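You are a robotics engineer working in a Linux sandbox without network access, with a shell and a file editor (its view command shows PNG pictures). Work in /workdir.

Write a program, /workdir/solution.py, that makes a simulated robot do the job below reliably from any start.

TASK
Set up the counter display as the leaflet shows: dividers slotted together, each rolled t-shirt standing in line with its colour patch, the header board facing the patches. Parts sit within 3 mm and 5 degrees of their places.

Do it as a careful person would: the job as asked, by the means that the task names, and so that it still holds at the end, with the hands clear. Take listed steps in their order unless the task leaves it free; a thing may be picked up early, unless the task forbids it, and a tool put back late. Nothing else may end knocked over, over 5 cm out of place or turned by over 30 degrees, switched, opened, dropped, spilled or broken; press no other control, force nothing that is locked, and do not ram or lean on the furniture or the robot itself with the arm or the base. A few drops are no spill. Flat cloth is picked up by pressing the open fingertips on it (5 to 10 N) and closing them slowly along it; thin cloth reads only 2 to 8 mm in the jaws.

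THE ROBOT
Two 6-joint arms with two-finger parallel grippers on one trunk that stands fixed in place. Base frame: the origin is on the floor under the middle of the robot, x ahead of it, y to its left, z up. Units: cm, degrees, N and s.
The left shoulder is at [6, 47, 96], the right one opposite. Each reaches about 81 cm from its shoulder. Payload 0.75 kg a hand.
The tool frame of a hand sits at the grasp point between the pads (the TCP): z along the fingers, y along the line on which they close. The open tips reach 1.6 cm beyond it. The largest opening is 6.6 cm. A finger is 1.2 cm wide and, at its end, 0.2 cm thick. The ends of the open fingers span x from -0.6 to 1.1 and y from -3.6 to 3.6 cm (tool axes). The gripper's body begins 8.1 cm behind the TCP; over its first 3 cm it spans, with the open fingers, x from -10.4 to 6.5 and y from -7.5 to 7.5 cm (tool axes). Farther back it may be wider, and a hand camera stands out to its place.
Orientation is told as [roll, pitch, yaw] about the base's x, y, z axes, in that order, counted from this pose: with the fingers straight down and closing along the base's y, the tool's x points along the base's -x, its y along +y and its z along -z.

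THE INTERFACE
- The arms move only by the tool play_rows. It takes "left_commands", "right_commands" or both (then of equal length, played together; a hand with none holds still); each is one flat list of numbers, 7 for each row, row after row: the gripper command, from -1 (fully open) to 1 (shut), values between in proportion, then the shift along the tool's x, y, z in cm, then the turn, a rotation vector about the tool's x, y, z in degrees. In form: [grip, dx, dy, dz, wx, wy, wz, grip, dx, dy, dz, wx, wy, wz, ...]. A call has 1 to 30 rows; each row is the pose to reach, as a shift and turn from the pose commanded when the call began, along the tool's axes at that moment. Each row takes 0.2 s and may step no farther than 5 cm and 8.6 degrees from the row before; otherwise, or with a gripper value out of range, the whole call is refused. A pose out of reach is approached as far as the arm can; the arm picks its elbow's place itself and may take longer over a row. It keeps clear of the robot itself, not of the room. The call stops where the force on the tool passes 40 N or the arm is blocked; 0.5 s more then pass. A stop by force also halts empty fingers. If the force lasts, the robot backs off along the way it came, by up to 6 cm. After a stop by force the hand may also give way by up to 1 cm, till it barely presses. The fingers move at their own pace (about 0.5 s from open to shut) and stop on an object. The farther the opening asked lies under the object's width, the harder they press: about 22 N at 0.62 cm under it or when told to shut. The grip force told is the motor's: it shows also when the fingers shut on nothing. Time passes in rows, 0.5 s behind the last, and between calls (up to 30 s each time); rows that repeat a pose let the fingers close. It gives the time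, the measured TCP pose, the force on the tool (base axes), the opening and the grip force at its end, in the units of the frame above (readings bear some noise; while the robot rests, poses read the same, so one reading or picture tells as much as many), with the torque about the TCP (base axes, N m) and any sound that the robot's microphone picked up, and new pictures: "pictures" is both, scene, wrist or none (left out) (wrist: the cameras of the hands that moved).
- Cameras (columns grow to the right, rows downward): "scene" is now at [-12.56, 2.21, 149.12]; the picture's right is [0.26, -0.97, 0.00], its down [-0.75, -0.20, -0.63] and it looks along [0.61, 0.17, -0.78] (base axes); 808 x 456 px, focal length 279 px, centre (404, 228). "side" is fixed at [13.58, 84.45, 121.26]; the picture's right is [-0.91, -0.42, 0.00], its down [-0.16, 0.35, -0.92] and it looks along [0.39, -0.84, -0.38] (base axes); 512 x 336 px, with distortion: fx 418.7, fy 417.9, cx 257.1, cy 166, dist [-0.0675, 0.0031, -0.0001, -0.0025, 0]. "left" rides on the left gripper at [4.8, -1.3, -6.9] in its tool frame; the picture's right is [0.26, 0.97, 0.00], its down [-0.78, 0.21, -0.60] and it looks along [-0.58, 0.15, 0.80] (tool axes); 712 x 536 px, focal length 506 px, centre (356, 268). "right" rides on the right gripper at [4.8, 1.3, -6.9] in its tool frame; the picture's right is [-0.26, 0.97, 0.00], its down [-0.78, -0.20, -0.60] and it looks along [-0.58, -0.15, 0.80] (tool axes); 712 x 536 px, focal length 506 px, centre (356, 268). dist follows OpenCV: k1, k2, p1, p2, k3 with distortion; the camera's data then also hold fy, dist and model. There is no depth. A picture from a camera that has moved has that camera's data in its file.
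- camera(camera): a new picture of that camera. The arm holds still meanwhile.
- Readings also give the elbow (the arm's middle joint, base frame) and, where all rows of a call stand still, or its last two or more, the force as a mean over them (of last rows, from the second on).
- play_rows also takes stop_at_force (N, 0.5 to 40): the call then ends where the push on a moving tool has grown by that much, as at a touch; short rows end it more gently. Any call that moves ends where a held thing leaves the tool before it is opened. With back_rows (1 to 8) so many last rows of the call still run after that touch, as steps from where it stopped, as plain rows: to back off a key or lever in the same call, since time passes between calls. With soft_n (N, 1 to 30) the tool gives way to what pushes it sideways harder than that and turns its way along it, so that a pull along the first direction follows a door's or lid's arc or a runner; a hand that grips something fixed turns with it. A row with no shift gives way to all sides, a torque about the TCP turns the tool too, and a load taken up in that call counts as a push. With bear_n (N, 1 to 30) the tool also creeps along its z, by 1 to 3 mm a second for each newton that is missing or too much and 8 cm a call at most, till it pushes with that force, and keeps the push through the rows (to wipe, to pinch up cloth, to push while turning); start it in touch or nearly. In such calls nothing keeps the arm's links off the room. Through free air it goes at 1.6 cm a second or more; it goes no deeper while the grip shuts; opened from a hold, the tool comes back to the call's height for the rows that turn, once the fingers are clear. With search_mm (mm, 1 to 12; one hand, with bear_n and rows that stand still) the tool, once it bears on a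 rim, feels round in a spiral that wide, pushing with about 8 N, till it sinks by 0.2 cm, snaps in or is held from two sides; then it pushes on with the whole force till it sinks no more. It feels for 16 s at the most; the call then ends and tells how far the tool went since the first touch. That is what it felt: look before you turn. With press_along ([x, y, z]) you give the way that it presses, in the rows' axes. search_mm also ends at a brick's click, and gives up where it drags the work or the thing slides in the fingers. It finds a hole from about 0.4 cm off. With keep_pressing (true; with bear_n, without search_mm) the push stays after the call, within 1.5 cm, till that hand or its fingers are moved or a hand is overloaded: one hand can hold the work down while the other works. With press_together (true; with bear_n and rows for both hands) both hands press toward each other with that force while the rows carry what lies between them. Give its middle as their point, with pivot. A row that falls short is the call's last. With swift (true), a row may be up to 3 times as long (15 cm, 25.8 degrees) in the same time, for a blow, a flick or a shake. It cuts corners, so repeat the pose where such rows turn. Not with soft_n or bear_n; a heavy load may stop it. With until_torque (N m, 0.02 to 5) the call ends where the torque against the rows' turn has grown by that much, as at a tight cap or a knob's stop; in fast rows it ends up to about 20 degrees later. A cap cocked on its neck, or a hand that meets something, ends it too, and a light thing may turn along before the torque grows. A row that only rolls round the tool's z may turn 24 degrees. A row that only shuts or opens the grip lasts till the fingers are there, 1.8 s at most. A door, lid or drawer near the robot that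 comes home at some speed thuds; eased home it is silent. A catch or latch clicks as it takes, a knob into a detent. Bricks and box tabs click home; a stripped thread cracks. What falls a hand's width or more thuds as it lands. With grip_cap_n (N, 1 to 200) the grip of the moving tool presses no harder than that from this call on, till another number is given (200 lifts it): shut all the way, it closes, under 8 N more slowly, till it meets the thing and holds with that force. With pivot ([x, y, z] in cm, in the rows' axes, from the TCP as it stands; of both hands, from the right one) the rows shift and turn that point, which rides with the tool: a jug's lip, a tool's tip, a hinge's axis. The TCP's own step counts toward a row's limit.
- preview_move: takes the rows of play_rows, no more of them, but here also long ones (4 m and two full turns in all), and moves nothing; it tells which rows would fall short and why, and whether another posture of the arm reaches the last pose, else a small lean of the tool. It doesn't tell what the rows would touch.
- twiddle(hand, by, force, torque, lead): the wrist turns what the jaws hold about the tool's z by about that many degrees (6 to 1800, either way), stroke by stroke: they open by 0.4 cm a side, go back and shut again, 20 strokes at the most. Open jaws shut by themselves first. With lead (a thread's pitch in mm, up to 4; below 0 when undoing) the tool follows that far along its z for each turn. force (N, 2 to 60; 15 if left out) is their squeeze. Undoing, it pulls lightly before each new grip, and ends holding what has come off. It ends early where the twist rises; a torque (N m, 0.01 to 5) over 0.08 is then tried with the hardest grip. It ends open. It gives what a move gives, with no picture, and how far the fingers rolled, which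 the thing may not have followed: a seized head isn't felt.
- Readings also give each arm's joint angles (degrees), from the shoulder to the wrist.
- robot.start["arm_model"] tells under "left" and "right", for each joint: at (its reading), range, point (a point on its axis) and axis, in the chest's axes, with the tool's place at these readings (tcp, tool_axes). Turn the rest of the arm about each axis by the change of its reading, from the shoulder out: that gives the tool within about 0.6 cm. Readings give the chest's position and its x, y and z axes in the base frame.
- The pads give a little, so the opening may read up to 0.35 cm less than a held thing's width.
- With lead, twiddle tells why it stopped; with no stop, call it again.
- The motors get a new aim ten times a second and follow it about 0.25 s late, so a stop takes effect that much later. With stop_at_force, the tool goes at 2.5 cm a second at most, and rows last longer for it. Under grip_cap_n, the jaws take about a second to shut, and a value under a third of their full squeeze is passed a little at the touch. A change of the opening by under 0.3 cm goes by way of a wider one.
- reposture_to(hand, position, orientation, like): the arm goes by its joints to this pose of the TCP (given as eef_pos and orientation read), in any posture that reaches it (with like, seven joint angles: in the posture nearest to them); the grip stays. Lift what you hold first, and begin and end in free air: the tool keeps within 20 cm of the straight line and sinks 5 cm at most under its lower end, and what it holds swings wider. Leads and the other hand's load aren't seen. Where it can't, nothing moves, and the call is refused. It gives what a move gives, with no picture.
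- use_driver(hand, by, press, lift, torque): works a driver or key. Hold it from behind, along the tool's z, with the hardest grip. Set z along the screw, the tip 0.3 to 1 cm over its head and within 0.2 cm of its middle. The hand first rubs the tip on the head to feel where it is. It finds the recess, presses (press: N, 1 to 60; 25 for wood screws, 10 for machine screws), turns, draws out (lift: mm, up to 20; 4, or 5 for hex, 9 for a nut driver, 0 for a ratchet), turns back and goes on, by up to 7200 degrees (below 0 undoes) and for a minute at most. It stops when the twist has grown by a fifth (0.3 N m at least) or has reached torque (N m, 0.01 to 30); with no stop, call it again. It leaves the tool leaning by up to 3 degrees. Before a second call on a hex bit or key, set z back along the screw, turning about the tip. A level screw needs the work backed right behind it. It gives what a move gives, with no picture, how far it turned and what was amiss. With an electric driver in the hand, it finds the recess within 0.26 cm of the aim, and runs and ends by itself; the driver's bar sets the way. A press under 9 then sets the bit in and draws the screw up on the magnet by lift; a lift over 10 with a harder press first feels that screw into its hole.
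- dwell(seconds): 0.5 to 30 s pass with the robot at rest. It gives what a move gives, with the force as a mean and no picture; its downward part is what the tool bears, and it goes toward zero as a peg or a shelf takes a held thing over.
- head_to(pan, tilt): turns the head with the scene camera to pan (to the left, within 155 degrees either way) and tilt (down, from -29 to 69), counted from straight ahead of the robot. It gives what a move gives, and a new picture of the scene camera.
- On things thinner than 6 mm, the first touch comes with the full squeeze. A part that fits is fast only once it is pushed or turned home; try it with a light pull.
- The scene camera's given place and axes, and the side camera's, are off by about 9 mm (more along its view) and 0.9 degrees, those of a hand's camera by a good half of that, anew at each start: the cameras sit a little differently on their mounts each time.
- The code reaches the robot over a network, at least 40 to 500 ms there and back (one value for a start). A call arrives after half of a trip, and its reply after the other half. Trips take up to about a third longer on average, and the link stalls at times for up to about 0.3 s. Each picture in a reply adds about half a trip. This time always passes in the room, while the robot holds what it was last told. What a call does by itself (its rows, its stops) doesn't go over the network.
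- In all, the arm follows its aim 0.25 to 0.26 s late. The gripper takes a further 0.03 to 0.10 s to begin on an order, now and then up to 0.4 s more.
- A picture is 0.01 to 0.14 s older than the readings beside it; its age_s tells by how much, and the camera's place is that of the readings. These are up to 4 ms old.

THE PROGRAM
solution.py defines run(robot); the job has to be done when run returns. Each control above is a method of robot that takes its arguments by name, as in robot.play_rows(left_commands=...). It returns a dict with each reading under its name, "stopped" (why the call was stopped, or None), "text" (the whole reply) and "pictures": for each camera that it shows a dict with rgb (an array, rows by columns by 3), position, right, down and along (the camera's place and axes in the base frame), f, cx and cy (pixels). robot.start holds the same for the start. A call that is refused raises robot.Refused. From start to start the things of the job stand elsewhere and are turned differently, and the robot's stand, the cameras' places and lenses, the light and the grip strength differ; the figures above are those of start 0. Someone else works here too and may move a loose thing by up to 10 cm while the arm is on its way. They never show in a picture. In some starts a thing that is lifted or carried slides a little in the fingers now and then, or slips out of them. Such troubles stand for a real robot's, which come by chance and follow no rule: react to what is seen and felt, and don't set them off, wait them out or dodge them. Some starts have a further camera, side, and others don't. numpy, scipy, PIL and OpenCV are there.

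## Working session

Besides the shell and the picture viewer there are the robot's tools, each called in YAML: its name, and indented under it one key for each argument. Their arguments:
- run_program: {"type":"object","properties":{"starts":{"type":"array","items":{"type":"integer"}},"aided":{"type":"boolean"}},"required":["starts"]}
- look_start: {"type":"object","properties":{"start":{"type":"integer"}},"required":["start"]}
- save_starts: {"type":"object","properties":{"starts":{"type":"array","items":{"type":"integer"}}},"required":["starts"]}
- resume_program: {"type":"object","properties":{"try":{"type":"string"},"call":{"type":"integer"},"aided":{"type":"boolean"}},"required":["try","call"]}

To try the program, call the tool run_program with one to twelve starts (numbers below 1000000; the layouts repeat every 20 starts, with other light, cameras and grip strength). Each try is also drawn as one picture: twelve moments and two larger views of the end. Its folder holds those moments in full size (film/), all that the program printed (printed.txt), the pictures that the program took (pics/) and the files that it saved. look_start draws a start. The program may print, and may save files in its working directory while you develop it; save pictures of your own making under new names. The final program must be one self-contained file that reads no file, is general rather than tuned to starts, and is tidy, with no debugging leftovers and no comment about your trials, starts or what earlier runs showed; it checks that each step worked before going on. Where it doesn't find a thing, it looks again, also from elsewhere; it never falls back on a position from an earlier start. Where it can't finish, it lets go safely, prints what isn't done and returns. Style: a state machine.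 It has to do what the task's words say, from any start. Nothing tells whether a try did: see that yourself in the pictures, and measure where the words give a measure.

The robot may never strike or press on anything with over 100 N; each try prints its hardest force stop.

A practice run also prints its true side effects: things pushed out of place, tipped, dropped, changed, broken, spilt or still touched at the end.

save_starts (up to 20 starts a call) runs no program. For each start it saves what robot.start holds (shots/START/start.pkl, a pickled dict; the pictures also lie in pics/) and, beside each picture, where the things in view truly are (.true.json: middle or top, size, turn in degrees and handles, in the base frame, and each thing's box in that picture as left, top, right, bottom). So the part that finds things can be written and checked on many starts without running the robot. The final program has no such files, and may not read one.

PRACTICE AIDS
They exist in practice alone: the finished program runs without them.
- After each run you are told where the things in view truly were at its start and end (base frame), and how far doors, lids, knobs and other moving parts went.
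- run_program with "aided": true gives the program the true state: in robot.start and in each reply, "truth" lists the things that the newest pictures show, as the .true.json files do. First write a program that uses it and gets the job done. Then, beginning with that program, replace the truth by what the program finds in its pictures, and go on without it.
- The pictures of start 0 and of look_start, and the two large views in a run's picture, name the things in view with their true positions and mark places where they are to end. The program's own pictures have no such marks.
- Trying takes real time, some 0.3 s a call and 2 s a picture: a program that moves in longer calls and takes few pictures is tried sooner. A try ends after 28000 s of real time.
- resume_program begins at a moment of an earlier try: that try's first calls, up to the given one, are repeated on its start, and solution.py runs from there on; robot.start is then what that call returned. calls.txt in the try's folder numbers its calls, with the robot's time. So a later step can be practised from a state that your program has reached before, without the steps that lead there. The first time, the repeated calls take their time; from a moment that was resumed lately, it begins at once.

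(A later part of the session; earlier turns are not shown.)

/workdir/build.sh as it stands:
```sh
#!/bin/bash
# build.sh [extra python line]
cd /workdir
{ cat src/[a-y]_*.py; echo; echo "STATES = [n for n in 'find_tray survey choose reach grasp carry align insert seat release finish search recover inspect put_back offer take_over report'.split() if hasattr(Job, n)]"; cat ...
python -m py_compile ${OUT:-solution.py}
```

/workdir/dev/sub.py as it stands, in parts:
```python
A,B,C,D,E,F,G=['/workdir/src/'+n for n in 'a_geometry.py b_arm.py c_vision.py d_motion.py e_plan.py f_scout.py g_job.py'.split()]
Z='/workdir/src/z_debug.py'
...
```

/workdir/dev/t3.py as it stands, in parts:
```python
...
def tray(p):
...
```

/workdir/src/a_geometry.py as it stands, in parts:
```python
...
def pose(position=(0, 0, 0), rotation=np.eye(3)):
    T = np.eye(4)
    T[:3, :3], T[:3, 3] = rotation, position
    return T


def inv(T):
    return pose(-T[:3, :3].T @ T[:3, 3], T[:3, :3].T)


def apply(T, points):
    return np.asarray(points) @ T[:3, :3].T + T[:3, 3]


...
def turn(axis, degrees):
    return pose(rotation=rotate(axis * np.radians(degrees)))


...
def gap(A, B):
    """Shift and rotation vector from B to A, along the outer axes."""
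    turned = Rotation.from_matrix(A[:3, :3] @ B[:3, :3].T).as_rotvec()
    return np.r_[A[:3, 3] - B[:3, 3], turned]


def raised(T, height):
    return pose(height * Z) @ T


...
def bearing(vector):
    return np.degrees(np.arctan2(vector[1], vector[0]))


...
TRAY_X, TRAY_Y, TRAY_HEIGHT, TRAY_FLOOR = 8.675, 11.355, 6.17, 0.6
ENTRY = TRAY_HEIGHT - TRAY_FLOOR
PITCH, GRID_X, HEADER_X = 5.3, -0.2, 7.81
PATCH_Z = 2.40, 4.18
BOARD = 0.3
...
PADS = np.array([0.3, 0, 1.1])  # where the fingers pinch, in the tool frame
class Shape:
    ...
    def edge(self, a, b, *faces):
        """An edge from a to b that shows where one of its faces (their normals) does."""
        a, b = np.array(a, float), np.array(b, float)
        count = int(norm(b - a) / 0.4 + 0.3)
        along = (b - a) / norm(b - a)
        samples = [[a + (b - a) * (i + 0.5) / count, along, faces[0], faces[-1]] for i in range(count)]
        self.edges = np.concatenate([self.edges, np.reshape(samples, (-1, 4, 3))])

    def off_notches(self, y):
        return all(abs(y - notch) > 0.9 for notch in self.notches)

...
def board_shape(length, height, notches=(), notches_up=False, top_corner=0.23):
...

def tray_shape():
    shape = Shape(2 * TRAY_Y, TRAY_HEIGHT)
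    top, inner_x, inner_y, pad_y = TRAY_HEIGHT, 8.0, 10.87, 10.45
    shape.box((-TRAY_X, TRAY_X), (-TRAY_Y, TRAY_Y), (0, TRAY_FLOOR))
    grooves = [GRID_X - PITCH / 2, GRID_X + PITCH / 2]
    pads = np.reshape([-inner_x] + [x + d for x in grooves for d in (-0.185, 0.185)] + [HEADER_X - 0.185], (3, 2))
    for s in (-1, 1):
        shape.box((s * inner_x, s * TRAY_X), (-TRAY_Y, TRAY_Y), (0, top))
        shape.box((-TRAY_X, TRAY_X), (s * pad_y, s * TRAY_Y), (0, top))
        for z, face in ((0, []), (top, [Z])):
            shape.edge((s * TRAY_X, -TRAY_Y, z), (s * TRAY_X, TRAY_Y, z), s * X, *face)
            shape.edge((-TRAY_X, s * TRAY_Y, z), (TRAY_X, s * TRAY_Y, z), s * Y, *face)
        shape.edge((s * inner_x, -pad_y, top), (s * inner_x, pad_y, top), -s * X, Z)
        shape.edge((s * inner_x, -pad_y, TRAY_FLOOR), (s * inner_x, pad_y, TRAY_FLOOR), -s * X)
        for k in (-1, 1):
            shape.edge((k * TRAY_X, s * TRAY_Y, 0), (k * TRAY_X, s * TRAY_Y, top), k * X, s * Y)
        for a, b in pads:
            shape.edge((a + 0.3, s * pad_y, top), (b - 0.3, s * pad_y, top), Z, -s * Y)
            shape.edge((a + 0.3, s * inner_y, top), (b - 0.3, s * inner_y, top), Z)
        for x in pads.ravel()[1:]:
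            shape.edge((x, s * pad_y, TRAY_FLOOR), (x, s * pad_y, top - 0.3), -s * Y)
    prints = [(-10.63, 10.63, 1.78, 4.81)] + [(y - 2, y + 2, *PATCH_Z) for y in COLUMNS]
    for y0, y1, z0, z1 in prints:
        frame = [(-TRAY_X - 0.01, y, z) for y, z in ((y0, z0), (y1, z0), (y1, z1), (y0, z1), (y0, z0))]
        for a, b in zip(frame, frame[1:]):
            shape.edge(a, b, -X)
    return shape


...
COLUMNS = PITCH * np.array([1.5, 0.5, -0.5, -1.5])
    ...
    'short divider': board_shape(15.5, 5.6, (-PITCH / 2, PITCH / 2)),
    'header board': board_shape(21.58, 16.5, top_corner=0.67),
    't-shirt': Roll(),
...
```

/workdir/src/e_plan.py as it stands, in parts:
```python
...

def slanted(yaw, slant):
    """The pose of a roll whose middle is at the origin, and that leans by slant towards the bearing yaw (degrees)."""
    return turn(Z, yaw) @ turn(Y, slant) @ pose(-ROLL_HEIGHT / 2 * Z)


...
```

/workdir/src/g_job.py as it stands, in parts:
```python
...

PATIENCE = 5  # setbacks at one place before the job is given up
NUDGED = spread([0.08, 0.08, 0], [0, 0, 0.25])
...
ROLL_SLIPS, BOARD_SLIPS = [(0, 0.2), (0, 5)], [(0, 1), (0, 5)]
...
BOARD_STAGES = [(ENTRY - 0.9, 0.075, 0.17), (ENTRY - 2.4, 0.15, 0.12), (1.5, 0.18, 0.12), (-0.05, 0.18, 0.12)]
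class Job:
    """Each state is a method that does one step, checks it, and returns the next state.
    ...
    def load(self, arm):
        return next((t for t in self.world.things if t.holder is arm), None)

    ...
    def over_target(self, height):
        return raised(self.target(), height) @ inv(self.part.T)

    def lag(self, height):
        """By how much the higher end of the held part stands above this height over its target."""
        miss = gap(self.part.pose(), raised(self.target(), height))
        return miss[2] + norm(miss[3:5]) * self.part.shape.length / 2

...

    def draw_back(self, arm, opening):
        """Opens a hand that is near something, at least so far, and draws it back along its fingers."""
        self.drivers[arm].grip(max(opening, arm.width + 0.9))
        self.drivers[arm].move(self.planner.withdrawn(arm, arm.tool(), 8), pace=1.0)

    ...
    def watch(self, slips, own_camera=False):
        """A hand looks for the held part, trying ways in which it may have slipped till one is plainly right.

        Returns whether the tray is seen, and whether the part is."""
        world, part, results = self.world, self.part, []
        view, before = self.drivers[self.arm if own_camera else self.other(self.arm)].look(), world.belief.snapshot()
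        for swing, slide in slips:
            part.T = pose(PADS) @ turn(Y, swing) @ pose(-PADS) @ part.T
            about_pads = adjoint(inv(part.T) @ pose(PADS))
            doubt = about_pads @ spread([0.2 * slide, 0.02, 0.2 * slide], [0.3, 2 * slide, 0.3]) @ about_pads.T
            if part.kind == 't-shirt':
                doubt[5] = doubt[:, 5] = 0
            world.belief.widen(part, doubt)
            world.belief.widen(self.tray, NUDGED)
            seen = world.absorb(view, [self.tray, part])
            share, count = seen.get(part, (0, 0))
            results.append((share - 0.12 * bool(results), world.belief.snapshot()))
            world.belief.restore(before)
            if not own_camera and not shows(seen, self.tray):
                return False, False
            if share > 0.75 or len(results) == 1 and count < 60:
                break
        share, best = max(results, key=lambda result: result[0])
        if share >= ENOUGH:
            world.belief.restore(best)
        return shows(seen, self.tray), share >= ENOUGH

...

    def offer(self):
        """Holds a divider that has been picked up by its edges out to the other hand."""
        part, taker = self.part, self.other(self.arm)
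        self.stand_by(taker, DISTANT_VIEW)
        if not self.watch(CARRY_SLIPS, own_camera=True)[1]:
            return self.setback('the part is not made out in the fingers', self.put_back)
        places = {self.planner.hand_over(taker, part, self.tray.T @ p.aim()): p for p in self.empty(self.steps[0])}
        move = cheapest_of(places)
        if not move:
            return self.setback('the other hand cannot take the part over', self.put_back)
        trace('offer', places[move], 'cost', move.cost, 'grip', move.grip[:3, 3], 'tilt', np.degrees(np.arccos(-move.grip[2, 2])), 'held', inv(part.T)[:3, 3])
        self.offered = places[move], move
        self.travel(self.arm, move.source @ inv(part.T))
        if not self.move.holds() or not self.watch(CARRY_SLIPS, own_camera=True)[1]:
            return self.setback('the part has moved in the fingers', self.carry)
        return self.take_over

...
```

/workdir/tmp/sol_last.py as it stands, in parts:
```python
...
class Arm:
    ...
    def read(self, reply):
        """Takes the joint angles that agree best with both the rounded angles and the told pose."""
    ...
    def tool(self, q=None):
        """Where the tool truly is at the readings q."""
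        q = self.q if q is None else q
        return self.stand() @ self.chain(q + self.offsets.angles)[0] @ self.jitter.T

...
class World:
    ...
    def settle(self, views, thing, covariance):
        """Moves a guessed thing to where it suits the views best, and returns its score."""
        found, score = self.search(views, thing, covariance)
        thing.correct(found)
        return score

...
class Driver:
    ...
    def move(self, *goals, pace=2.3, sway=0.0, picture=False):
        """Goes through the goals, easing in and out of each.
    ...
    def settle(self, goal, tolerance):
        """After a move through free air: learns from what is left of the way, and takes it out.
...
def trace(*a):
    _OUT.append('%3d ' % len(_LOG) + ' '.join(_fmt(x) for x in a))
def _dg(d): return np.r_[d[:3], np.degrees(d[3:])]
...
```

```bash
cd /workdir && python - <<'EOF'
def sub(f, a, b):
    p='src/'+f; s=open(p).read(); assert s.count(a)==1,(f,a,s.count(a)); open(p,'w').write(s.replace(a,b))
sub('a_geometry.py', """    def off_notches(self, y):
""", '''    def printed(self, x, ys, zs):
        """A rectangle that is printed on the front face, at x."""
        frame = [(x - 0.01, ys[i], zs[j]) for i, j in ((0, 0), (1, 0), (1, 1), (0, 1), (0, 0))]
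        for a, b in zip(frame, frame[1:]):
            self.edge(a, b, -X)

    def off_notches(self, y):
''')
sub('a_geometry.py', """    prints = [(-10.63, 10.63, 1.78, 4.81)] + [(y - 2, y + 2, *PATCH_Z) for y in COLUMNS]
    for y0, y1, z0, z1 in prints:
        frame = [(-TRAY_X - 0.01, y, z) for y, z in ((y0, z0), (y1, z0), (y1, z1), (y0, z1), (y0, z0))]
        for a, b in zip(frame, frame[1:]):
            shape.edge(a, b, -X)
    return shape
""", """    shape.printed(-TRAY_X, (-10.63, 10.63), (1.78, 4.81))
    for y in COLUMNS:
        shape.printed(-TRAY_X, (y - 2, y + 2), PATCH_Z)
    return shape
""")
sub('a_geometry.py', """def tray_shape():
""", """def header_shape():
    shape = board_shape(21.58, 16.45, top_corner=0.67)
    shape.printed(-BOARD / 2, (-9.97, 9.97), (9.5, 15.65))
    return shape


def tray_shape():
""")
sub('a_geometry.py', "board_shape(21.58, 16.5, top_corner=0.67),", "header_shape(),")
sub('g_job.py', """    def draw_back(self, arm, opening):
""", '''    def straighten(self, goal):
        """Tool poses that stand the held part at goal, lowest corner first, and so turn it back in the fingers."""
        part, askew = self.part, self.part.T
        part.T = swung(askew, np.degrees(gap(inv(self.move.grip), askew)[4]))
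        down = goal @ inv(part.T)
        corner = part.shape.corners[apply(down @ askew, part.shape.corners)[:, 2].argmin()]
        return pose(apply(goal, corner) - apply(down @ askew, corner)) @ down, down

    def draw_back(self, arm, opening):
''')
sub('g_job.py', "part.T = pose(PADS) @ turn(Y, swing) @ pose(-PADS) @ part.T", "part.T = swung(part.T, swing)")
sub('e_plan.py', """def slanted(yaw, slant):
""", '''def swung(held, degrees):
    """A part's pose in the tool after it has swung about the pads."""
    return pose(PADS) @ turn(Y, degrees) @ pose(-PADS) @ held


def slanted(yaw, slant):
''')
sub('g_job.py', """    def offer(self):
""", '''    def ease_in(self):
        """Stands the header on the tray's back wall, which levels it, and draws it forward into its slot."""
        wall = self.tray.T @ pose([TRAY_X - WALL / 2, 0, TRAY_HEIGHT])
        touch, down = self.straighten(wall)
        self.driver.move(raised(touch, self.hover - ENTRY), raised(touch, 0.6), pace=0.8)
        self.driver.settle(raised(touch, 0.6), 0.1)
        self.driver.move(touch, raised(down, -BEARING), pace=0.1)
        self.watch(BOARD_SLIPS)
        trace('on wall', _dg(gap(self.part.pose(), wall)))
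        self.driver.move(self.over_target(ENTRY - BEARING), pace=0.04, sway=0.1)
        return self.insert

    def offer(self):
''')
sub('g_job.py', "PATIENCE = 5", "BEARING = 0.35  # how far the hand aims below a rim that it slides a part along\nPATIENCE = 5")
sub('a_geometry.py', "ENTRY = TRAY_HEIGHT - TRAY_FLOOR\n", "ENTRY, WALL = TRAY_HEIGHT - TRAY_FLOOR, 0.675\n")
sub('a_geometry.py', "TRAY_HEIGHT, 8.0, 10.87, 10.45", "TRAY_HEIGHT, TRAY_X - WALL, 10.87, 10.45")
EOF
cat > tmp/exp1.py <<'EOF'
RESUME = [('018_start81', 427), ('018_start82', 482)]
SAVE_AT = ()
def _ends(job):
    T = inv(job.tray.T) @ job.part.pose(); e = apply(T, [(0, 10.79, 0), (0, -10.79, 0)]) - [HEADER_X, 0, TRAY_HEIGHT] - [[0, 10.79, 0], [0, -10.79, 0]]
    return e
def _trial(job, err, ease):
    E = pose([HEADER_X + err[0], err[1], 0]) @ turn(Z, err[2]) @ pose([-HEADER_X, 0, 0])
    job.place.aim = lambda: E @ pose(-0.14 * X) @ job.place.T
    swing = lambda: np.degrees(gap(inv(job.move.grip), job.part.T)[4])
    s0 = swing()
    if ease:
        wall = job.tray.T @ E @ pose([TRAY_X - WALL / 2, 0, TRAY_HEIGHT])
        touch, down = job.straighten(wall)
        job.driver.move(raised(touch, job.hover - ENTRY), raised(touch, 0.6), pace=0.8)
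        job.driver.settle(raised(touch, 0.6), 0.1)
        job.driver.move(touch, raised(down, -BEARING), pace=0.1)
        job.watch(BOARD_SLIPS); trace('EXP  wall', _ends(job), 'swing', swing())
        job.driver.move(job.over_target(ENTRY - BEARING), pace=0.04, sway=0.1)
    else:
        goal = job.over_target(ENTRY + 0.6); job.driver.move(goal, pace=0.8); job.driver.settle(goal, 0.1)
    height, pace, sway = BOARD_STAGES[0]
    job.driver.move(job.over_target(height), pace=pace, sway=sway); job.watch(BOARD_SLIPS); lag = job.lag(height)
    trace('EXP', 'ease' if ease else 'plain', err, 'IN ' if lag < 0.5 else 'CAUGHT', 'lag', lag, _ends(job), 'swing', s0, swing(), 'tray', job.tray.T[:2, 3], bearing(job.tray.T[:3, 0]))
    job.driver.move(raised(job.arm.tool(), max(lag, 0) + 1.2), raised(job.arm.tool(), job.hover - height), pace=0.4); job.watch(BOARD_SLIPS)
    return lag < 0.5
def _exp(job):
    job.driver.move(job.over_target(job.hover), pace=0.8)
    for err in ERRS:
        if _trial(job, err, False): continue
        if not _trial(job, err, True) and not _trial(job, (0, 0, 0), True): _trial(job, (0, 0, 0), True)
Job.insert = _exp
ERRS = [(0,0,0), (.15,0,0), (-.15,0,0), (.3,0,0), (-.3,0,0), (0,-.2,0), (0,.2,0), (0,0,.8), (0,0,-.8), (0,-.35,0), (0,.35,0), (-.45,0,0)]
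EOF
./build.sh "$(cat tmp/exp1.py)"; python - <<'EOF'
import pickle
L=pickle.load(open('/workdir/runs/018_start81/log.pkl','rb'))[1]; print(L[426][2]['time_s'])
EOF
sed -n 427p runs/018_start81/calls.txt
```

```text
1601.9
427 1601.9 s play_rows
```

resume_program:
  try: "018_start81"
  call: 427

```text
start 81: the program ran to its end; ended at 2091 s after 150 calls; force stops 0; side effects: dt header is still touched; picture: runs/027_start81/film.png
truly, at the start (base frame, cm): long divider middle [43.7, 33.0, 78.0], turned -90.0 degrees; long divider middle [59.3, 33.0, 78.0], turned -90.0 degrees; short divider middle [38.5, 33.0, 78.0], turned -90.0 degrees; short divider middle [48.9, 33.0, 78.0], turned -90.0 degrees; short divider middle [54.1, 33.0, 78.0], turned -90.0 degrees; header board middle [64.5, 33.0, 83.4], turned -90.0 degrees; rolled pink t-shirt middle [61.5, -29.1, 79.7], turned -115.0 degrees; rolled pink t-shirt middle [61.5, -13.5, 79.7], turned -90.0 degrees; rolled pink t-shirt middle [61.5, -21.3, 79.7], turned -65.0 degrees; rolled yellow t-shirt middle [61.5, -36.9, 79.7], turned -40.0 degrees; rolled yellow t-shirt middle [41.5, -13.5, 79.7], turned -140.0 degrees; rolled yellow t-shirt middle [51.5, -29.1, 79.7], turned -115.0 degrees; rolled green t-shirt middle [41.5, -36.9, 79.7], turned -90.0 degrees; rolled green t-shirt middle [41.5, -29.1, 79.7], turned -65.0 degrees; rolled green t-shirt middle [51.5, -36.9, 79.7], turned -40.0 degrees; rolled blue t-shirt middle [41.5, -21.3, 79.7], turned -140.0 degrees
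truly, at the end (base frame, cm): long divider middle [53.8, 4.0, 78.6], turned -90.0 degrees; long divider middle [48.5, 4.1, 78.6], turned -90.0 degrees; short divider middle [51.1, -1.2, 78.6], turned -1.0 degrees; short divider middle [51.1, 9.4, 78.6], turned -1.0 degrees; short divider middle [51.1, 4.0, 78.6], turned -1.0 degrees; header board middle [58.8, 4.0, 94.7], turned -90.0 degrees; rolled pink t-shirt middle [56.4, 12.0, 80.3], turned -68.0 degrees; rolled pink t-shirt middle [45.6, 12.1, 80.3], turned -110.0 degrees; rolled pink t-shirt middle [51.1, 12.0, 80.3], turned -15.0 degrees; rolled yellow t-shirt middle [51.2, 6.7, 80.3], turned -51.0 degrees; rolled yellow t-shirt middle [56.3, 6.7, 80.3], turned -160.0 degrees; rolled yellow t-shirt middle [45.9, 6.7, 80.3], turned -135.0 degrees; rolled green t-shirt middle [45.9, 1.4, 80.3], turned 10.0 degrees; rolled green t-shirt middle [51.2, 1.4, 80.3], turned -105.0 degrees; rolled green t-shirt middle [56.4, 1.4, 80.3], turned -71.0 degrees; rolled blue t-shirt middle [45.9, -3.9, 80.3], turned -70.0 degrees
/workdir/runs/018_start81/st/427.pkl
calls 577 done 17 cpu 44
```

```bash
cd /workdir && grep EXP runs/027_start81/trace.txt; cat tmp/exp1.py; ls runs | tail -5; cat build.sh final.sh
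```

```text
447 EXP plain [0 0 0] IN  lag -0.04 [[0.02 0.08 -0.97] [0.02 0.08 -1.04]] swing 0.01 -0.18 tray [51.05 3.69] -0.23
454 EXP plain [0.15 0 0] IN  lag -0.10 [[0.09 0.02 -1.00] [0.17 0.02 -1.14]] swing -0.13 -0.33 tray [51.06 3.70] -0.24
459 EXP plain [-0.15 0 0] IN  lag -0.06 [[-0.04 0.13 -1.03] [-0.02 0.13 -1.10]] swing -0.36 -0.40 tray [51.04 3.71] -0.24
464 EXP plain [0.30 0 0] CAUGHT lag 0.89 [[0.33 -0.00 -0.04] [0.31 -0.00 -0.05]] swing -0.35 -0.96 tray [51.05 3.71] -0.23
471 EXP  wall [[0.79 0.08 0.16] [0.84 0.08 -0.04]] swing -0.84
474 EXP ease [0.30 0 0] IN  lag -0.28 [[0.10 0.10 -1.22] [0.20 0.10 -1.31]] swing -0.85 -0.92 tray [51.02 3.71] -0.24
479 EXP plain [-0.30 0 0] CAUGHT lag 0.53 [[-0.04 -0.11 -0.61] [0.00 -0.11 -0.51]] swing -0.84 -0.81 tray [51.01 3.72] -0.21
484 EXP  wall [[0.40 0.04 0.06] [0.51 0.04 -0.05]] swing -0.74
487 EXP ease [-0.30 0 0] IN  lag 0.33 [[-0.04 0.16 -0.84] [-0.03 0.17 -0.68]] swing -0.83 -0.36 tray [50.99 3.72] -0.20
493 EXP plain [0 -0.20 0] IN  lag 0.37 [[0.03 -0.13 -0.66] [0.10 -0.13 -0.58]] swing -0.48 -0.42 tray [51.00 3.72] -0.20
498 EXP plain [0 0.20 0] IN  lag 0.23 [[0.03 0.22 -0.74] [0.00 0.22 -0.80]] swing -0.34 -0.37 tray [50.98 3.72] -0.19
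503 EXP plain [0 0 0.80] CAUGHT lag 0.94 [[-0.13 1.12 0.03] [0.15 1.20 -1.85]] swing -0.38 -5.60 tray [51.00 3.72] -0.19
509 EXP  wall [[0.46 0.10 0.31] [0.74 0.11 -0.06]] swing -1.62
512 EXP ease [0 0 0.80] IN  lag 0.22 [[-0.05 0.14 -0.81] [0.19 0.14 -0.88]] swing -5.51 -1.70 tray [50.96 3.72] -0.17
517 EXP plain [0 0 -0.80] IN  lag -0.06 [[0.10 0.16 -1.01] [-0.07 0.16 -1.03]] swing -1.53 -1.48 tray [50.97 3.72] -0.18
524 EXP plain [0 -0.35 0] CAUGHT lag 0.83 [[-0.11 -0.43 -0.10] [-0.15 -0.43 -0.10]] swing -1.57 -2.46 tray [50.99 3.73] -0.18
529 EXP  wall [[0.54 -0.45 0.07] [0.68 -0.44 -0.05]] swing -1.01
532 EXP ease [0 -0.35 0] CAUGHT lag 0.72 [[0.15 -0.30 -0.45] [0.17 -0.30 -0.21]] swing -2.18 -0.68 tray [50.96 3.72] -0.20
537 EXP  wall [[0.74 -0.01 -0.09] [0.92 -0.01 -0.06]] swing -0.52
540 EXP ease [0 0 0] IN  lag 0.05 [[0.02 0.12 -0.92] [-0.00 0.12 -1.01]] swing -0.58 -0.75 tray [50.94 3.72] -0.19
548 EXP plain [0 0.35 0] IN  lag 0.33 [[0.06 0.30 -0.71] [0.01 0.30 -0.66]] swing -0.76 -0.97 tray [50.93 3.72] -0.17
555 EXP plain [-0.45 0 0] CAUGHT lag 0.91 [[-0.41 -0.06 -0.10] [-0.40 -0.06 -0.04]] swing -0.98 -1.46 tray [50.95 3.72] -0.14
561 EXP  wall [[0.07 0.40 -0.29] [0.09 0.40 -0.81]] swing -1.46
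564 EXP ease [-0.45 0 0] CAUGHT lag 0.58 [[-0.11 0.27 -0.50] [-0.05 0.27 -0.72]] swing -1.48 -2.08 tray [50.91 3.72] -0.12
571 EXP  wall [[0.71 0.12 0.40] [0.77 0.13 -0.06]] swing -1.81
575 EXP ease [0 0 0] IN  lag 0.26 [[0.05 0.01 -0.75] [0.02 0.01 -0.81]] swing -2.04 -1.79 tray [50.92 3.72] -0.13
RESUME = [('018_start81', 427), ('018_start82', 482)]
SAVE_AT = ()
def _ends(job):
    T = inv(job.tray.T) @ job.part.pose(); e = apply(T, [(0, 10.79, 0), (0, -10.79, 0)]) - [HEADER_X, 0, TRAY_HEIGHT] - [[0, 10.79, 0], [0, -10.79, 0]]
    return e
def _trial(job, err, ease):
    E = pose([HEADER_X + err[0], err[1], 0]) @ turn(Z, err[2]) @ pose([-HEADER_X, 0, 0])
    job.place.aim = lambda: E @ pose(-0.14 * X) @ job.place.T
    swing = lambda: np.degrees(gap(inv(job.move.grip), job.part.T)[4])
    s0 = swing()
    if ease:
        wall = job.tray.T @ E @ pose([TRAY_X - WALL / 2, 0, TRAY_HEIGHT])
        touch, down = job.straighten(wall)
        job.driver.move(raised(touch, job.hover - ENTRY), raised(touch, 0.6), pace=0.8)
        job.driver.settle(raised(touch, 0.6), 0.1)
        job.driver.move(touch, raised(down, -BEARING), pace=0.1)
        job.watch(BOARD_SLIPS); trace('EXP  wall', _ends(job), 'swing', swing())
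        job.driver.move(job.over_target(ENTRY - BEARING), pace=0.04, sway=0.1)
    else:
        goal = job.over_target(ENTRY + 0.6); job.driver.move(goal, pace=0.8); job.driver.settle(goal, 0.1)
    height, pace, sway = BOARD_STAGES[0]
    job.driver.move(job.over_target(height), pace=pace, sway=sway); job.watch(BOARD_SLIPS); lag = job.lag(height)
    trace('EXP', 'ease' if ease else 'plain', err, 'IN ' if lag < 0.5 else 'CAUGHT', 'lag', lag, _ends(job), 'swing', s0, swing(), 'tray', job.tray.T[:2, 3], bearing(job.tray.T[:3, 0]))
    job.driver.move(raised(job.arm.tool(), max(lag, 0) + 1.2), raised(job.arm.tool(), job.hover - height), pace=0.4); job.watch(BOARD_SLIPS)
    return lag < 0.5
def _exp(job):
    job.driver.move(job.over_target(job.hover), pace=0.8)
    for err in ERRS:
        if _trial(job, err, False): continue
        if not _trial(job, err, True) and not _trial(job, (0, 0, 0), True): _trial(job, (0, 0, 0), True)
Job.insert = _exp
ERRS = [(0,0,0), (.15,0,0), (-.15,0,0), (.3,0,0), (-.3,0,0), (0,-.2,0), (0,.2,0), (0,0,.8), (0,0,-.8), (0,-.35,0), (0,.35,0), (-.45,0,0)]
026_start109
026_start110
026_start111
026_start112
027_start81
#!/bin/bash
# build.sh [extra python line]
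cd /workdir
{ cat src/[a-y]_*.py; echo; echo "STATES = [n for n in 'find_tray survey choose reach grasp carry align insert seat release finish search recover inspect put_back offer take_over report'.split() if hasattr(Job, n)]"; cat src/z_debug.py; echo "$1"; } > ${OUT:-solution.py}
python -m py_compile ${OUT:-solution.py}
#!/bin/bash
cd /workdir
cat src/[a-y]_*.py | grep -v '^ *trace(' > ${OUT:-solution.py}
python -m py_compile ${OUT:-solution.py}
```

```bash
cd /workdir && cat src/g_job.py
```

```text
# ---------------------------------------------------------------- the job

# Viewpoints: how far beyond the tray and to the arm's own side of it the hand looks, swing, tilt, roll, distance.
REST_VIEW, DISTANT_VIEW = (0, 0, 0, 25, 0, 43), (0, 0, 0, 25, 0, 58)
TRAY_VIEWS = [REST_VIEW, (0, 0, -28, 2, 0, 30), (0, 0, 25, 18, 10, 30),
              (0, 10, -45, 20, -10, 36), (0, 13, 15, -5, 0, 40)]
SUPPLY_VIEWS = [(-4, 28, -40, 5, 0, 38), (-6, 28, 5, -8, 0, 42), (-4, 28, 35, 12, 0, 38)]
FURTHER_VIEWS = [(-14, 20, 0, -5, 0, 40), (-14, 4, -20, 5, 0, 40), (-6, 40, 20, 0, 0, 42), (6, 26, 0, 10, 0, 42)]

BEARING = 0.35  # how far the hand aims below a rim that it slides a part along
PATIENCE = 5  # setbacks at one place before the job is given up
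NUDGED = spread([0.08, 0.08, 0], [0, 0, 0.25])
# How a part may slip while it is carried or lowered: a swing about the pads (degrees) and the size of a slide.
CARRY_SLIPS = [(0, 2), (0, 6)] + [(sign * swing, 5) for swing in (15, 30, 45) for sign in (1, -1)]
ROLL_SLIPS, BOARD_SLIPS = [(0, 0.2), (0, 5)], [(0, 1), (0, 5)]
# The way down into the tray: height of the part's foot over its place, pace and sway.
ROLL_STAGES = [(ENTRY - 1.2, 0.4, 0), (-0.1, 0.6, 0)]
BOARD_STAGES = [(ENTRY - 0.9, 0.075, 0.17), (ENTRY - 2.4, 0.15, 0.12), (1.5, 0.18, 0.12), (-0.05, 0.18, 0.12)]


class Job:
    """Each state is a method that does one step, checks it, and returns the next state.

    find_tray -> survey -> choose -> reach -> grasp -> carry -> align -> insert -> seat -> release -> choose ...
    After each of the leaflet's steps comes inspect, and at the end finish -> report.
    A step that fails leads to recover, search or put_back.  A divider that has fallen over is picked up by its edges
    and changes hands: grasp -> carry -> offer -> take_over -> carry.
    """

    def __init__(self, robot):
        self.robot = robot
        self.arms = [Arm(name, robot.start) for name in ('left', 'right')]
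        self.drivers = {arm: Driver(robot, arm, self.arms) for arm in self.arms}
        self.world, self.tray = World(self.arms), Thing('tray', np.eye(4))
        self.world.add(self.tray, spread(2, [0, 0, 1.5]))
        self.first_belief = self.world.belief.snapshot()
        self.steps = leaflet()
        self.places = sum(self.steps, [])
        self.planner = Planner(self.world, self.tray)
        self.scout = Scout(self.world, self.planner, self.places)
        self.place = self.places[0]
        self.move = self.arm = self.driver = self.part = None
        self.grip = self.spin = self.hover = self.into_tray = self.offered = None

    def run(self):
        state = self.find_tray
        while state:
            try:
                state = state()
            except (Stopped, self.robot.Refused) as why:
                hopeless = state == self.finish or self.place.setbacks > PATIENCE + 2
                state = self.setback(why, self.report if hopeless else self.recover)

    # ---- helpers

    def setback(self, why, state):
        print('%s: %s' % (self.place, why))
        trace('SETBACK', self.place, why)
        self.place.setbacks += 1
        return state

    def exhausted(self):
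        return self.place.setbacks > PATIENCE

    def other(self, arm):
        return next(a for a in self.arms if a is not arm)

    def load(self, arm):
        return next((t for t in self.world.things if t.holder is arm), None)

    def fits(self, part, place, tolerance=None):
        if (part.kind, part.column) != (place.kind, place.column):
            return False
        return np.divide(misfit(part, self.tray.T @ place.T), ALLOWED_MISFIT).max() < (tolerance or place.tolerance())

    def empty(self, places, tolerance=None):
        return [place for place in places if not any(self.fits(t, place, tolerance) for t in self.world.things)]

    def target(self):
        return self.tray.T @ self.place.aim() @ self.spin if self.into_tray else self.move.target

    def over_target(self, height):
        return raised(self.target(), height) @ inv(self.part.T)

    def lag(self, height):
        """By how much the higher end of the held part stands above this height over its target."""
        miss = gap(self.part.pose(), raised(self.target(), height))
        return miss[2] + norm(miss[3:5]) * self.part.shape.length / 2

    def begin(self, place, move, into_tray):
        """Makes a move the present one."""
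        self.place, self.move, self.into_tray = place, move, into_tray
        self.part, self.arm, self.driver = move.part, move.arm, self.drivers[move.arm]
        self.spin = inv(self.tray.T @ place.aim()) @ move.target
        self.grip = inv(self.part.pose()) @ move.source @ move.grip

    def attach(self, T):
        """Notes that the fingers have shut on the part at T, and so have drawn it to their middle."""
        part = self.part
        part.put(T, holder=self.arm)
        part.T = pose(-Y * apply(part.T @ self.move.grip, PADS)[1]) @ part.T
        pinched = spread(0.05, [0.6, 0.6, 0 if part.kind == 't-shirt' else 0.6])
        self.world.belief.reset(part, fallen(part.kind) if self.move.by_edges else pinched)

    def straighten(self, goal):
        """Tool poses that stand the held part at goal, lowest corner first, and so turn it back in the fingers."""
        part, askew = self.part, self.part.T
        part.T = swung(askew, np.degrees(gap(inv(self.move.grip), askew)[4]))
        down = goal @ inv(part.T)
        corner = part.shape.corners[apply(down @ askew, part.shape.corners)[:, 2].argmin()]
        return pose(apply(goal, corner) - apply(down @ askew, corner)) @ down, down

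    def draw_back(self, arm, opening):
        """Opens a hand that is near something, at least so far, and draws it back along its fingers."""
        self.drivers[arm].grip(max(opening, arm.width + 0.9))
        self.drivers[arm].move(self.planner.withdrawn(arm, arm.tool(), 8), pace=1.0)

    def way(self, arm, goal):
        self.drivers[arm].anchor()
        return self.planner.way(arm, goal, max(arm.width, self.drivers[arm].opening), self.load(arm))

    def travel(self, arm, goal, *onward, picture=False):
        """Brings a hand to a goal.  The other arm draws back if it is near the way there, or the poses onward."""
        way, other = self.way(arm, goal), self.other(arm)
        if self.planner.crowds(arm, [*way, *onward], other, 5):
            self.stand_by(other, DISTANT_VIEW)
            if self.planner.crowds(arm, [*way, *onward], other, 2):
                raise Stopped('the other arm is in the way')
        return self.drivers[arm].move(*way, picture=picture)

    def viewpoint(self, arm, ahead, aside, *view):
        return self.planner.viewpoint(arm, self.tray.T[:3, 3] + [ahead, arm.side * aside, 6], *view)

    def look_from(self, arm, view):
        return self.travel(arm, self.viewpoint(arm, *view), picture=True)

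    def rest(self, arm):
        """Takes an arm out of the way, to where its camera overlooks the tray."""
        goal = self.viewpoint(arm, *REST_VIEW)
        if way_length(arm.tool(), goal) > 3:
            self.travel(arm, goal)
        if self.drivers[arm].opening < OPEN and not self.load(arm):
            self.drivers[arm].grip(OPEN)

    def stand_by(self, arm, view):
        """Takes the idle arm to a view of the tray, if the working one leaves room for that."""
        goal = self.viewpoint(arm, *view)
        if way_length(arm.tool(), goal) > 3:
            way = self.way(arm, goal)
            if not self.planner.crowds(arm, way, self.other(arm), 2.5):
                self.drivers[arm].move(*way)

    def tour(self, viewpoints, enough=0.45):
        """Looks with each free hand, follows the tray, and forgets the parts that aren't where they were.

        enough is the support that a part outside the tray needs to be kept."""
        world, views = self.world, []
        for arm in self.arms:
            self.rest(arm)
        for arm in [a for a in self.arms if not self.load(a)]:
            for viewpoint in viewpoints:
                views.append(self.look_from(arm, viewpoint))
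                world.belief.widen(self.tray, NUDGED)
                if not shows(world.absorb(views[-1], world.things), self.tray) and viewpoint in TRAY_VIEWS:
                    if self.scout.locate_tray(views[-1:], [self.planner.floor()], spread([0.5, 0.5, 0], [0, 0, 2])):
                        world.belief.reset(self.tray, 6 * NUDGED)
                        world.absorb(views[-1], [self.tray])
            self.rest(arm)
        for part in [t for t in world.things if not t.holder and any(t.kind == step[0].kind for step in self.steps)]:
            share, count = world.support(views, part)
            trace('check', part.kind, part.pose()[:3, 3], share, count)
            if share < (0.45 if part.tray else enough) and count > 100:
                world.things.remove(part)
        return views

    def watch(self, slips, own_camera=False):
        """A hand looks for the held part, trying ways in which it may have slipped till one is plainly right.

        Returns whether the tray is seen, and whether the part is."""
        world, part, results = self.world, self.part, []
        view, before = self.drivers[self.arm if own_camera else self.other(self.arm)].look(), world.belief.snapshot()
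        for swing, slide in slips:
            part.T = swung(part.T, swing)
            about_pads = adjoint(inv(part.T) @ pose(PADS))
            doubt = about_pads @ spread([0.2 * slide, 0.02, 0.2 * slide], [0.3, 2 * slide, 0.3]) @ about_pads.T
            if part.kind == 't-shirt':
                doubt[5] = doubt[:, 5] = 0
            world.belief.widen(part, doubt)
            world.belief.widen(self.tray, NUDGED)
            seen = world.absorb(view, [self.tray, part])
            share, count = seen.get(part, (0, 0))
            results.append((share - 0.12 * bool(results), world.belief.snapshot()))
            world.belief.restore(before)
            if not own_camera and not shows(seen, self.tray):
                return False, False
            if share > 0.75 or len(results) == 1 and count < 60:
                break
        share, best = max(results, key=lambda result: result[0])
        if share >= ENOUGH:
            world.belief.restore(best)
        return shows(seen, self.tray), share >= ENOUGH

    def let_go(self, goal):
        """Opens the fingers a little on a part that is down at goal, draws them back, and returns their view."""
        part, driver = self.part, self.driver
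        stands_free = part.kind == 't-shirt' and not lies(part.kind, goal)
        part.put(goal if stands_free else part.pose(), tray=self.tray if self.planner.over_tray(goal) else None)
        self.world.belief.reset(part, standing(part.kind) if stands_free else spread(0.15, 1))
        driver.grip(OPEN if self.move.by_edges else release_width(part.kind))
        driver.move(self.planner.withdrawn(self.arm, self.arm.tool(), 3.5), pace=0.8)
        driver.opening = approach_width(part.kind)
        return driver.move(self.planner.withdrawn(self.arm, self.arm.tool(), 5.5), picture=True)

    # ---- states: finding the things

    def find_tray(self):
        """Finds the tray roughly with the head's camera."""
        if self.exhausted():
            return self.report
        self.world.belief.restore(self.first_belief)
        del self.world.things[1:]
        for pan in (0, 25, -25):
            view = View(self.robot.head_to(pan=pan, tilt=50)['pictures']['scene'], None, self.arms)
            if self.scout.locate_tray([view], (70, 76, 82), spread([2, 0.8, 2.5], [0, 0, 2])):
                return self.survey
        for arm in self.arms:
            self.drivers[arm].move(pose(5 * arm.side * Y) @ arm.tool())
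        return self.setback('the tray is not in sight', self.find_tray)

    def survey(self):
        """Calibrates each arm on the tray and finds the parts."""
        world, views, supply = self.world, [], []
        for arm in self.arms:
            self.rest(arm)
        for arm in self.arms:
            views += [self.look_from(arm, viewpoint) for viewpoint in TRAY_VIEWS]
            if world.calibrate(views[-len(TRAY_VIEWS):], self.tray) < 0.6:
                self.rest(arm)
                return self.setback('the %s hand does not make out the tray' % arm.name, self.find_tray)
            for viewpoint in SUPPLY_VIEWS:
                views.append(self.look_from(arm, viewpoint))
                world.absorb(views[-1], [self.tray], enough=0.68)
            supply += views[-len(SUPPLY_VIEWS):]
            self.rest(arm)
        self.scout.learn_colours(views)
        self.scout.detect(supply, upsets=False)
        world.belief.reset(self.tray, spread(0, 0))
        for arm in self.arms:
            arm.doubt(world.belief, 2.0)
        world.refine(views)
        self.planner.mark_ground()
        return self.search if self.scout.missing() else self.choose

    def search(self):
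        """Looks the whole counter over for what is missing or has been moved."""
        if not self.exhausted():
            self.scout.detect(self.tour(TRAY_VIEWS[:3] + SUPPLY_VIEWS + FURTHER_VIEWS, enough=0.68), upsets=True)
        return self.carry if self.part and self.part.holder else self.choose

    # ---- states: moving one part

    def choose(self):
        """Picks the next place, and the part, arm and grip for it.  What is amiss comes first."""
        if self.exhausted():
            return self.finish
        step = self.steps[0]
        empty = self.empty(step)
        if not empty:
            return self.inspect
        loose = [t for t in self.world.things if t.kind == step[0].kind and not any(self.fits(t, p) for p in step)]
        for part in [t for t in loose if t.tray][:1]:
            self.place = min((p for p in empty if p.column == part.column), key=lambda p: norm(gap(p.T, part.T)[:3]))
            self.setback('it is %.2f cm and %.1f degrees off' % misfit(part, self.tray.T @ self.place.T), None)
            loose, empty = [part], [self.place]
        upset = [t for t in loose if t.kind.endswith('divider') and self.planner.upset(t)]
        for choice, place in product(filter(None, (upset, loose)), empty):
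            parts = [t for t in choice if t.column == place.column]
            direct = self.planner.cheapest([t for t in parts if not lies(t.kind, t.pose())], self.tray.T @ place.aim())
            move = direct or (self.planner.relay if place.kind == 't-shirt' else self.planner.pick_up)(parts)
            if move:
                self.begin(place, move, into_tray=move is direct)
                return self.reach
        self.place = empty[0]
        return self.setback('no part is found that can be brought there', self.search)

    def reach(self):
        """Brings the hand near the part, and checks that the part and those around it are still there."""
        part = self.part
        self.rest(self.other(self.arm))
        self.driver.opening = OPEN if self.move.by_edges else approach_width(part.kind)
        goal = part.pose() @ self.grip
        lifted = raised(goal, self.planner.clear_lift(part, part.pose()))
        view = self.travel(self.arm, self.planner.withdrawn(self.arm, goal, 8), goal, lifted, picture=True)
        self.world.belief.widen(part, 0.2 * standing(part.kind))
        seen = self.world.absorb(view, [part])
        gone = [thing for thing, (share, count) in seen.items() if share < 0.25 and count > 60 and not thing.tray]
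        if gone or not shows(seen, part):
            return self.setback('a part is not where it was', self.search)
        return self.grasp

    def grasp(self):
        """Pinches the part and lifts it clear of its neighbours."""
        part, driver = self.part, self.driver
        goal = part.pose() @ self.grip
        self.move.source = goal @ inv(self.move.grip)
        lift = self.planner.clear_lift(part, self.move.source)
        driver.move(goal, pace=1.2)
        if not driver.settle(goal, 0.22 if part.kind == 't-shirt' else 0.15):
            return self.setback('the hand does not get to the part', self.recover)
        if self.move.by_edges:
            driver.move(goal @ pose(PRESS * Z), pace=0.2)
        driver.grip(0, LIGHT_SQUEEZE if self.move.by_edges else FULL_SQUEEZE)
        if not self.move.holds():
            return self.setback('the fingers have missed the part', self.recover)
        self.attach(self.move.source)
        driver.move(raised(goal, lift), pace=1.2)
        return self.carry

    def carry(self):
        if not self.move.holds():
            return self.setback('the part has slipped out', self.recover)
        if self.exhausted():
            return self.put_back
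        if self.move.by_edges:
            return self.offer
        if not self.planner.allows(self.arm, self.part, self.target()):
            return self.setback('this grip no longer suits the place', self.put_back)
        self.hover = self.planner.clear_lift(self.part, self.target())
        over = self.over_target(self.hover)
        high = self.planner.within_reach(self.arm, raised(over, swing_room(self.part.kind)), over)
        self.travel(self.arm, high, over, self.over_target(0))
        return self.align

    def align(self):
        """Measures how the part sits in the fingers, and brings it just over its opening."""
        if not self.move.holds():
            return self.carry
        self.stand_by(self.other(self.arm), REST_VIEW)
        tray_seen, part_seen = self.watch(CARRY_SLIPS)
        if self.into_tray and not tray_seen:
            return self.setback('the tray is not where it was', self.search)
        if self.into_tray and not part_seen:
            return self.setback('the part is not made out in the fingers', self.put_back)
        if not self.planner.allows(self.arm, self.part, self.target()):
            return self.carry
        view = self.driver.move(self.over_target(self.hover), pace=1.2, picture=True)
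        self.world.absorb(view, [self.tray, self.part])
        goal = self.over_target(ENTRY * self.into_tray + 0.6)
        self.driver.move(goal, pace=0.8)
        if self.into_tray and not self.driver.settle(goal, 0.18 if self.part.kind == 't-shirt' else 0.1):
            self.driver.move(self.over_target(self.hover), pace=0.8)
            return self.setback('the part does not get over its place', self.carry)
        return self.insert

    def insert(self):
        """Lowers the part in stages, and backs out if it catches."""
        stages, slips = (ROLL_STAGES, ROLL_SLIPS) if self.part.kind == 't-shirt' else (BOARD_STAGES, BOARD_SLIPS)
        for height, pace, sway in stages if self.into_tray else [(-0.1, 0.3, 0)]:
            self.driver.move(self.over_target(height), pace=pace, sway=sway)
            if not self.move.holds():
                return self.carry
            self.watch(slips)
            lag = self.lag(height)
            trace('down', height, 'lag', lag, 'part', _dg(gap(self.part.pose(), raised(self.target(), height))), 'tray', self.tray.T[:3, 3], bearing(self.tray.T[:3, 0]), 'w', self.arm.width)
            if lag > 0.7:
                self.driver.move(self.over_target(height + lag), self.over_target(self.hover), pace=0.3, sway=0.12)
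                self.place.catches += 1
                return self.setback('the part catches on its way in', self.carry)
        return self.seat if self.into_tray else self.release

    def seat(self):
        """Pushes a board home, or sets a roll down anew till it is in the middle of its cell."""
        shift = np.zeros(3)
        for tolerance in (0.12, 0.13, 0.15, 0.18):
            miss = gap(self.part.pose(), self.target())[:3] * [1, 1, 0]
            trace('seat', miss, self.lag(0))
            if self.part.kind == 't-shirt' and norm(miss) > tolerance:
                shift -= 0.4 * miss
                self.driver.move(*[pose(shift) @ self.over_target(height) for height in (1.2, -0.1)], pace=0.5)
            elif self.part.kind != 't-shirt' and self.lag(0) > 0.1 + tolerance:
                self.driver.move(self.over_target(-0.3), pace=0.05, sway=0.1)
                self.watch(BOARD_SLIPS)
        return self.release

    def release(self):
        """Lets go, and measures with both hands' cameras where the part has ended up."""
        world, part = self.world, self.part
        views = [self.let_go(self.target()), self.drivers[self.other(self.arm)].look()]
        world.belief.widen(self.tray, NUDGED)
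        seen = [shows(world.absorb(view, [self.tray, part]), part) for view in views[::-1]]
        trace('placed', part.kind, seen, misfit(part, self.target()), _dg(gap(part.pose(), self.target())))
        return self.choose if any(seen) else self.setback('the part is not seen where it was set down', self.search)

    def inspect(self):
        """Measures the parts of one of the leaflet's steps again, since each may have nudged the others."""
        step = self.steps[0]
        for part in self.world.things:
            if part.kind == step[0].kind:
                self.world.belief.widen(part, spread(0.08, 0 if part.kind == 't-shirt' else 0.4))
        self.tour(TRAY_VIEWS[:3])
        trace('inspected', [min(misfit(t, self.tray.T @ p.T) for t in self.world.things) for p in step])
        if not self.empty(step):
            self.steps.pop(0)
        return self.choose if self.steps else self.finish

    # ---- states: when something has gone wrong, and the end

    def ease_in(self):
        """Stands the header on the tray's back wall, which levels it, and draws it forward into its slot."""
        wall = self.tray.T @ pose([TRAY_X - WALL / 2, 0, TRAY_HEIGHT])
        touch, down = self.straighten(wall)
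        self.driver.move(raised(touch, self.hover - ENTRY), raised(touch, 0.6), pace=0.8)
        self.driver.settle(raised(touch, 0.6), 0.1)
        self.driver.move(touch, raised(down, -BEARING), pace=0.1)
        self.watch(BOARD_SLIPS)
        trace('on wall', _dg(gap(self.part.pose(), wall)))
        self.driver.move(self.over_target(ENTRY - BEARING), pace=0.04, sway=0.1)
        return self.insert

    def offer(self):
        """Holds a divider that has been picked up by its edges out to the other hand."""
        part, taker = self.part, self.other(self.arm)
        self.stand_by(taker, DISTANT_VIEW)
        if not self.watch(CARRY_SLIPS, own_camera=True)[1]:
            return self.setback('the part is not made out in the fingers', self.put_back)
        places = {self.planner.hand_over(taker, part, self.tray.T @ p.aim()): p for p in self.empty(self.steps[0])}
        move = cheapest_of(places)
        if not move:
            return self.setback('the other hand cannot take the part over', self.put_back)
        trace('offer', places[move], 'cost', move.cost, 'grip', move.grip[:3, 3], 'tilt', np.degrees(np.arccos(-move.grip[2, 2])), 'held', inv(part.T)[:3, 3])
        self.offered = places[move], move
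        self.travel(self.arm, move.source @ inv(part.T))
        if not self.move.holds() or not self.watch(CARRY_SLIPS, own_camera=True)[1]:
            return self.setback('the part has moved in the fingers', self.carry)
        return self.take_over

    def take_over(self):
        """The other hand pinches the divider that is held out to it, and the first one lets go."""
        part, giver, (place, move) = self.part, self.arm, self.offered
        taker, goal = self.drivers[move.arm], part.pose() @ move.grip
        taker.opening = approach_width(part.kind)
        way = self.way(move.arm, self.planner.withdrawn(move.arm, goal, 8))
        if move.arm.strain(goal) == np.inf or self.planner.crowds(move.arm, [*way, goal], giver, 2):
            return self.setback('the other hand cannot get at the part', self.carry)
        with suppress(Stopped):
            view = taker.move(*way, picture=True)
            self.world.belief.widen(part, 0.3 * fallen(part.kind))
            if shows(self.world.absorb(view, [part]), part):
                goal = part.pose() @ move.grip
                taker.move(goal, pace=1.2)
                if taker.settle(goal, 0.15):
                    taker.grip(0)
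        if not move.holds():
            self.draw_back(move.arm, approach_width(part.kind))
            return self.setback('the other hand does not get hold of the part', self.carry)
        move.source = raised(move.target, ENTRY)
        self.begin(place, move, into_tray=True)
        self.attach(part.pose())
        self.draw_back(giver, OPEN)
        self.stand_by(giver, DISTANT_VIEW)
        return self.carry

    def recover(self):
        """Gets the hand clear after a stop or a miss, and goes on with the part if it still has it."""
        if self.planner.ground is None:
            return self.find_tray
        part, arm = self.part, self.arm
        if part and part.holder and self.move.holds():
            self.driver.move(raised(arm.tool(), max(self.planner.clear_lift(part, part.pose()), 0)), pace=0.5)
            return self.carry
        if part and part.holder:
            self.lose(part)
        if part and arm.tool()[2, 3] < self.planner.floor() + 20:
            self.draw_back(arm, approach_width(part.kind))
        return self.search

    def lose(self, part):
        """A board dropped on its way into the tray is looked for along that way; anything else, all over."""
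        if part.kind != 't-shirt' and self.into_tray and norm(gap(part.pose(), self.target())[:2]) < 1.5:
            part.put(self.target(), tray=self.tray)
            self.world.belief.reset(part, spread([0.1, 0.2, 1.5], [3, 1, 0.5]))
        else:
            part.put(part.pose())
            self.world.things.remove(part)

    def put_back(self):
        """Sets the held part down where it came from.  If it hangs too askew for that, the counter presses it level."""
        part, source = self.part, self.move.source
        if not self.planner.allows(self.arm, part, source):
            part.T = inv(self.move.grip)
        over = raised(source, self.planner.clear_lift(part, source)) @ inv(part.T)
        self.travel(self.arm, over)
        self.driver.settle(over, 0.1)
        with suppress(Stopped):
            self.driver.move(source @ inv(part.T), pace=0.2, sway=0.1)
        self.let_go(source)
        return self.choose

    def finish(self):
        for arm in self.arms:
            self.rest(arm)
        return self.report

    def report(self):
        for place in self.empty(self.places, tolerance=1):
            print('Not done:', place)
        return None


def run(robot):
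    Job(robot).run()
```

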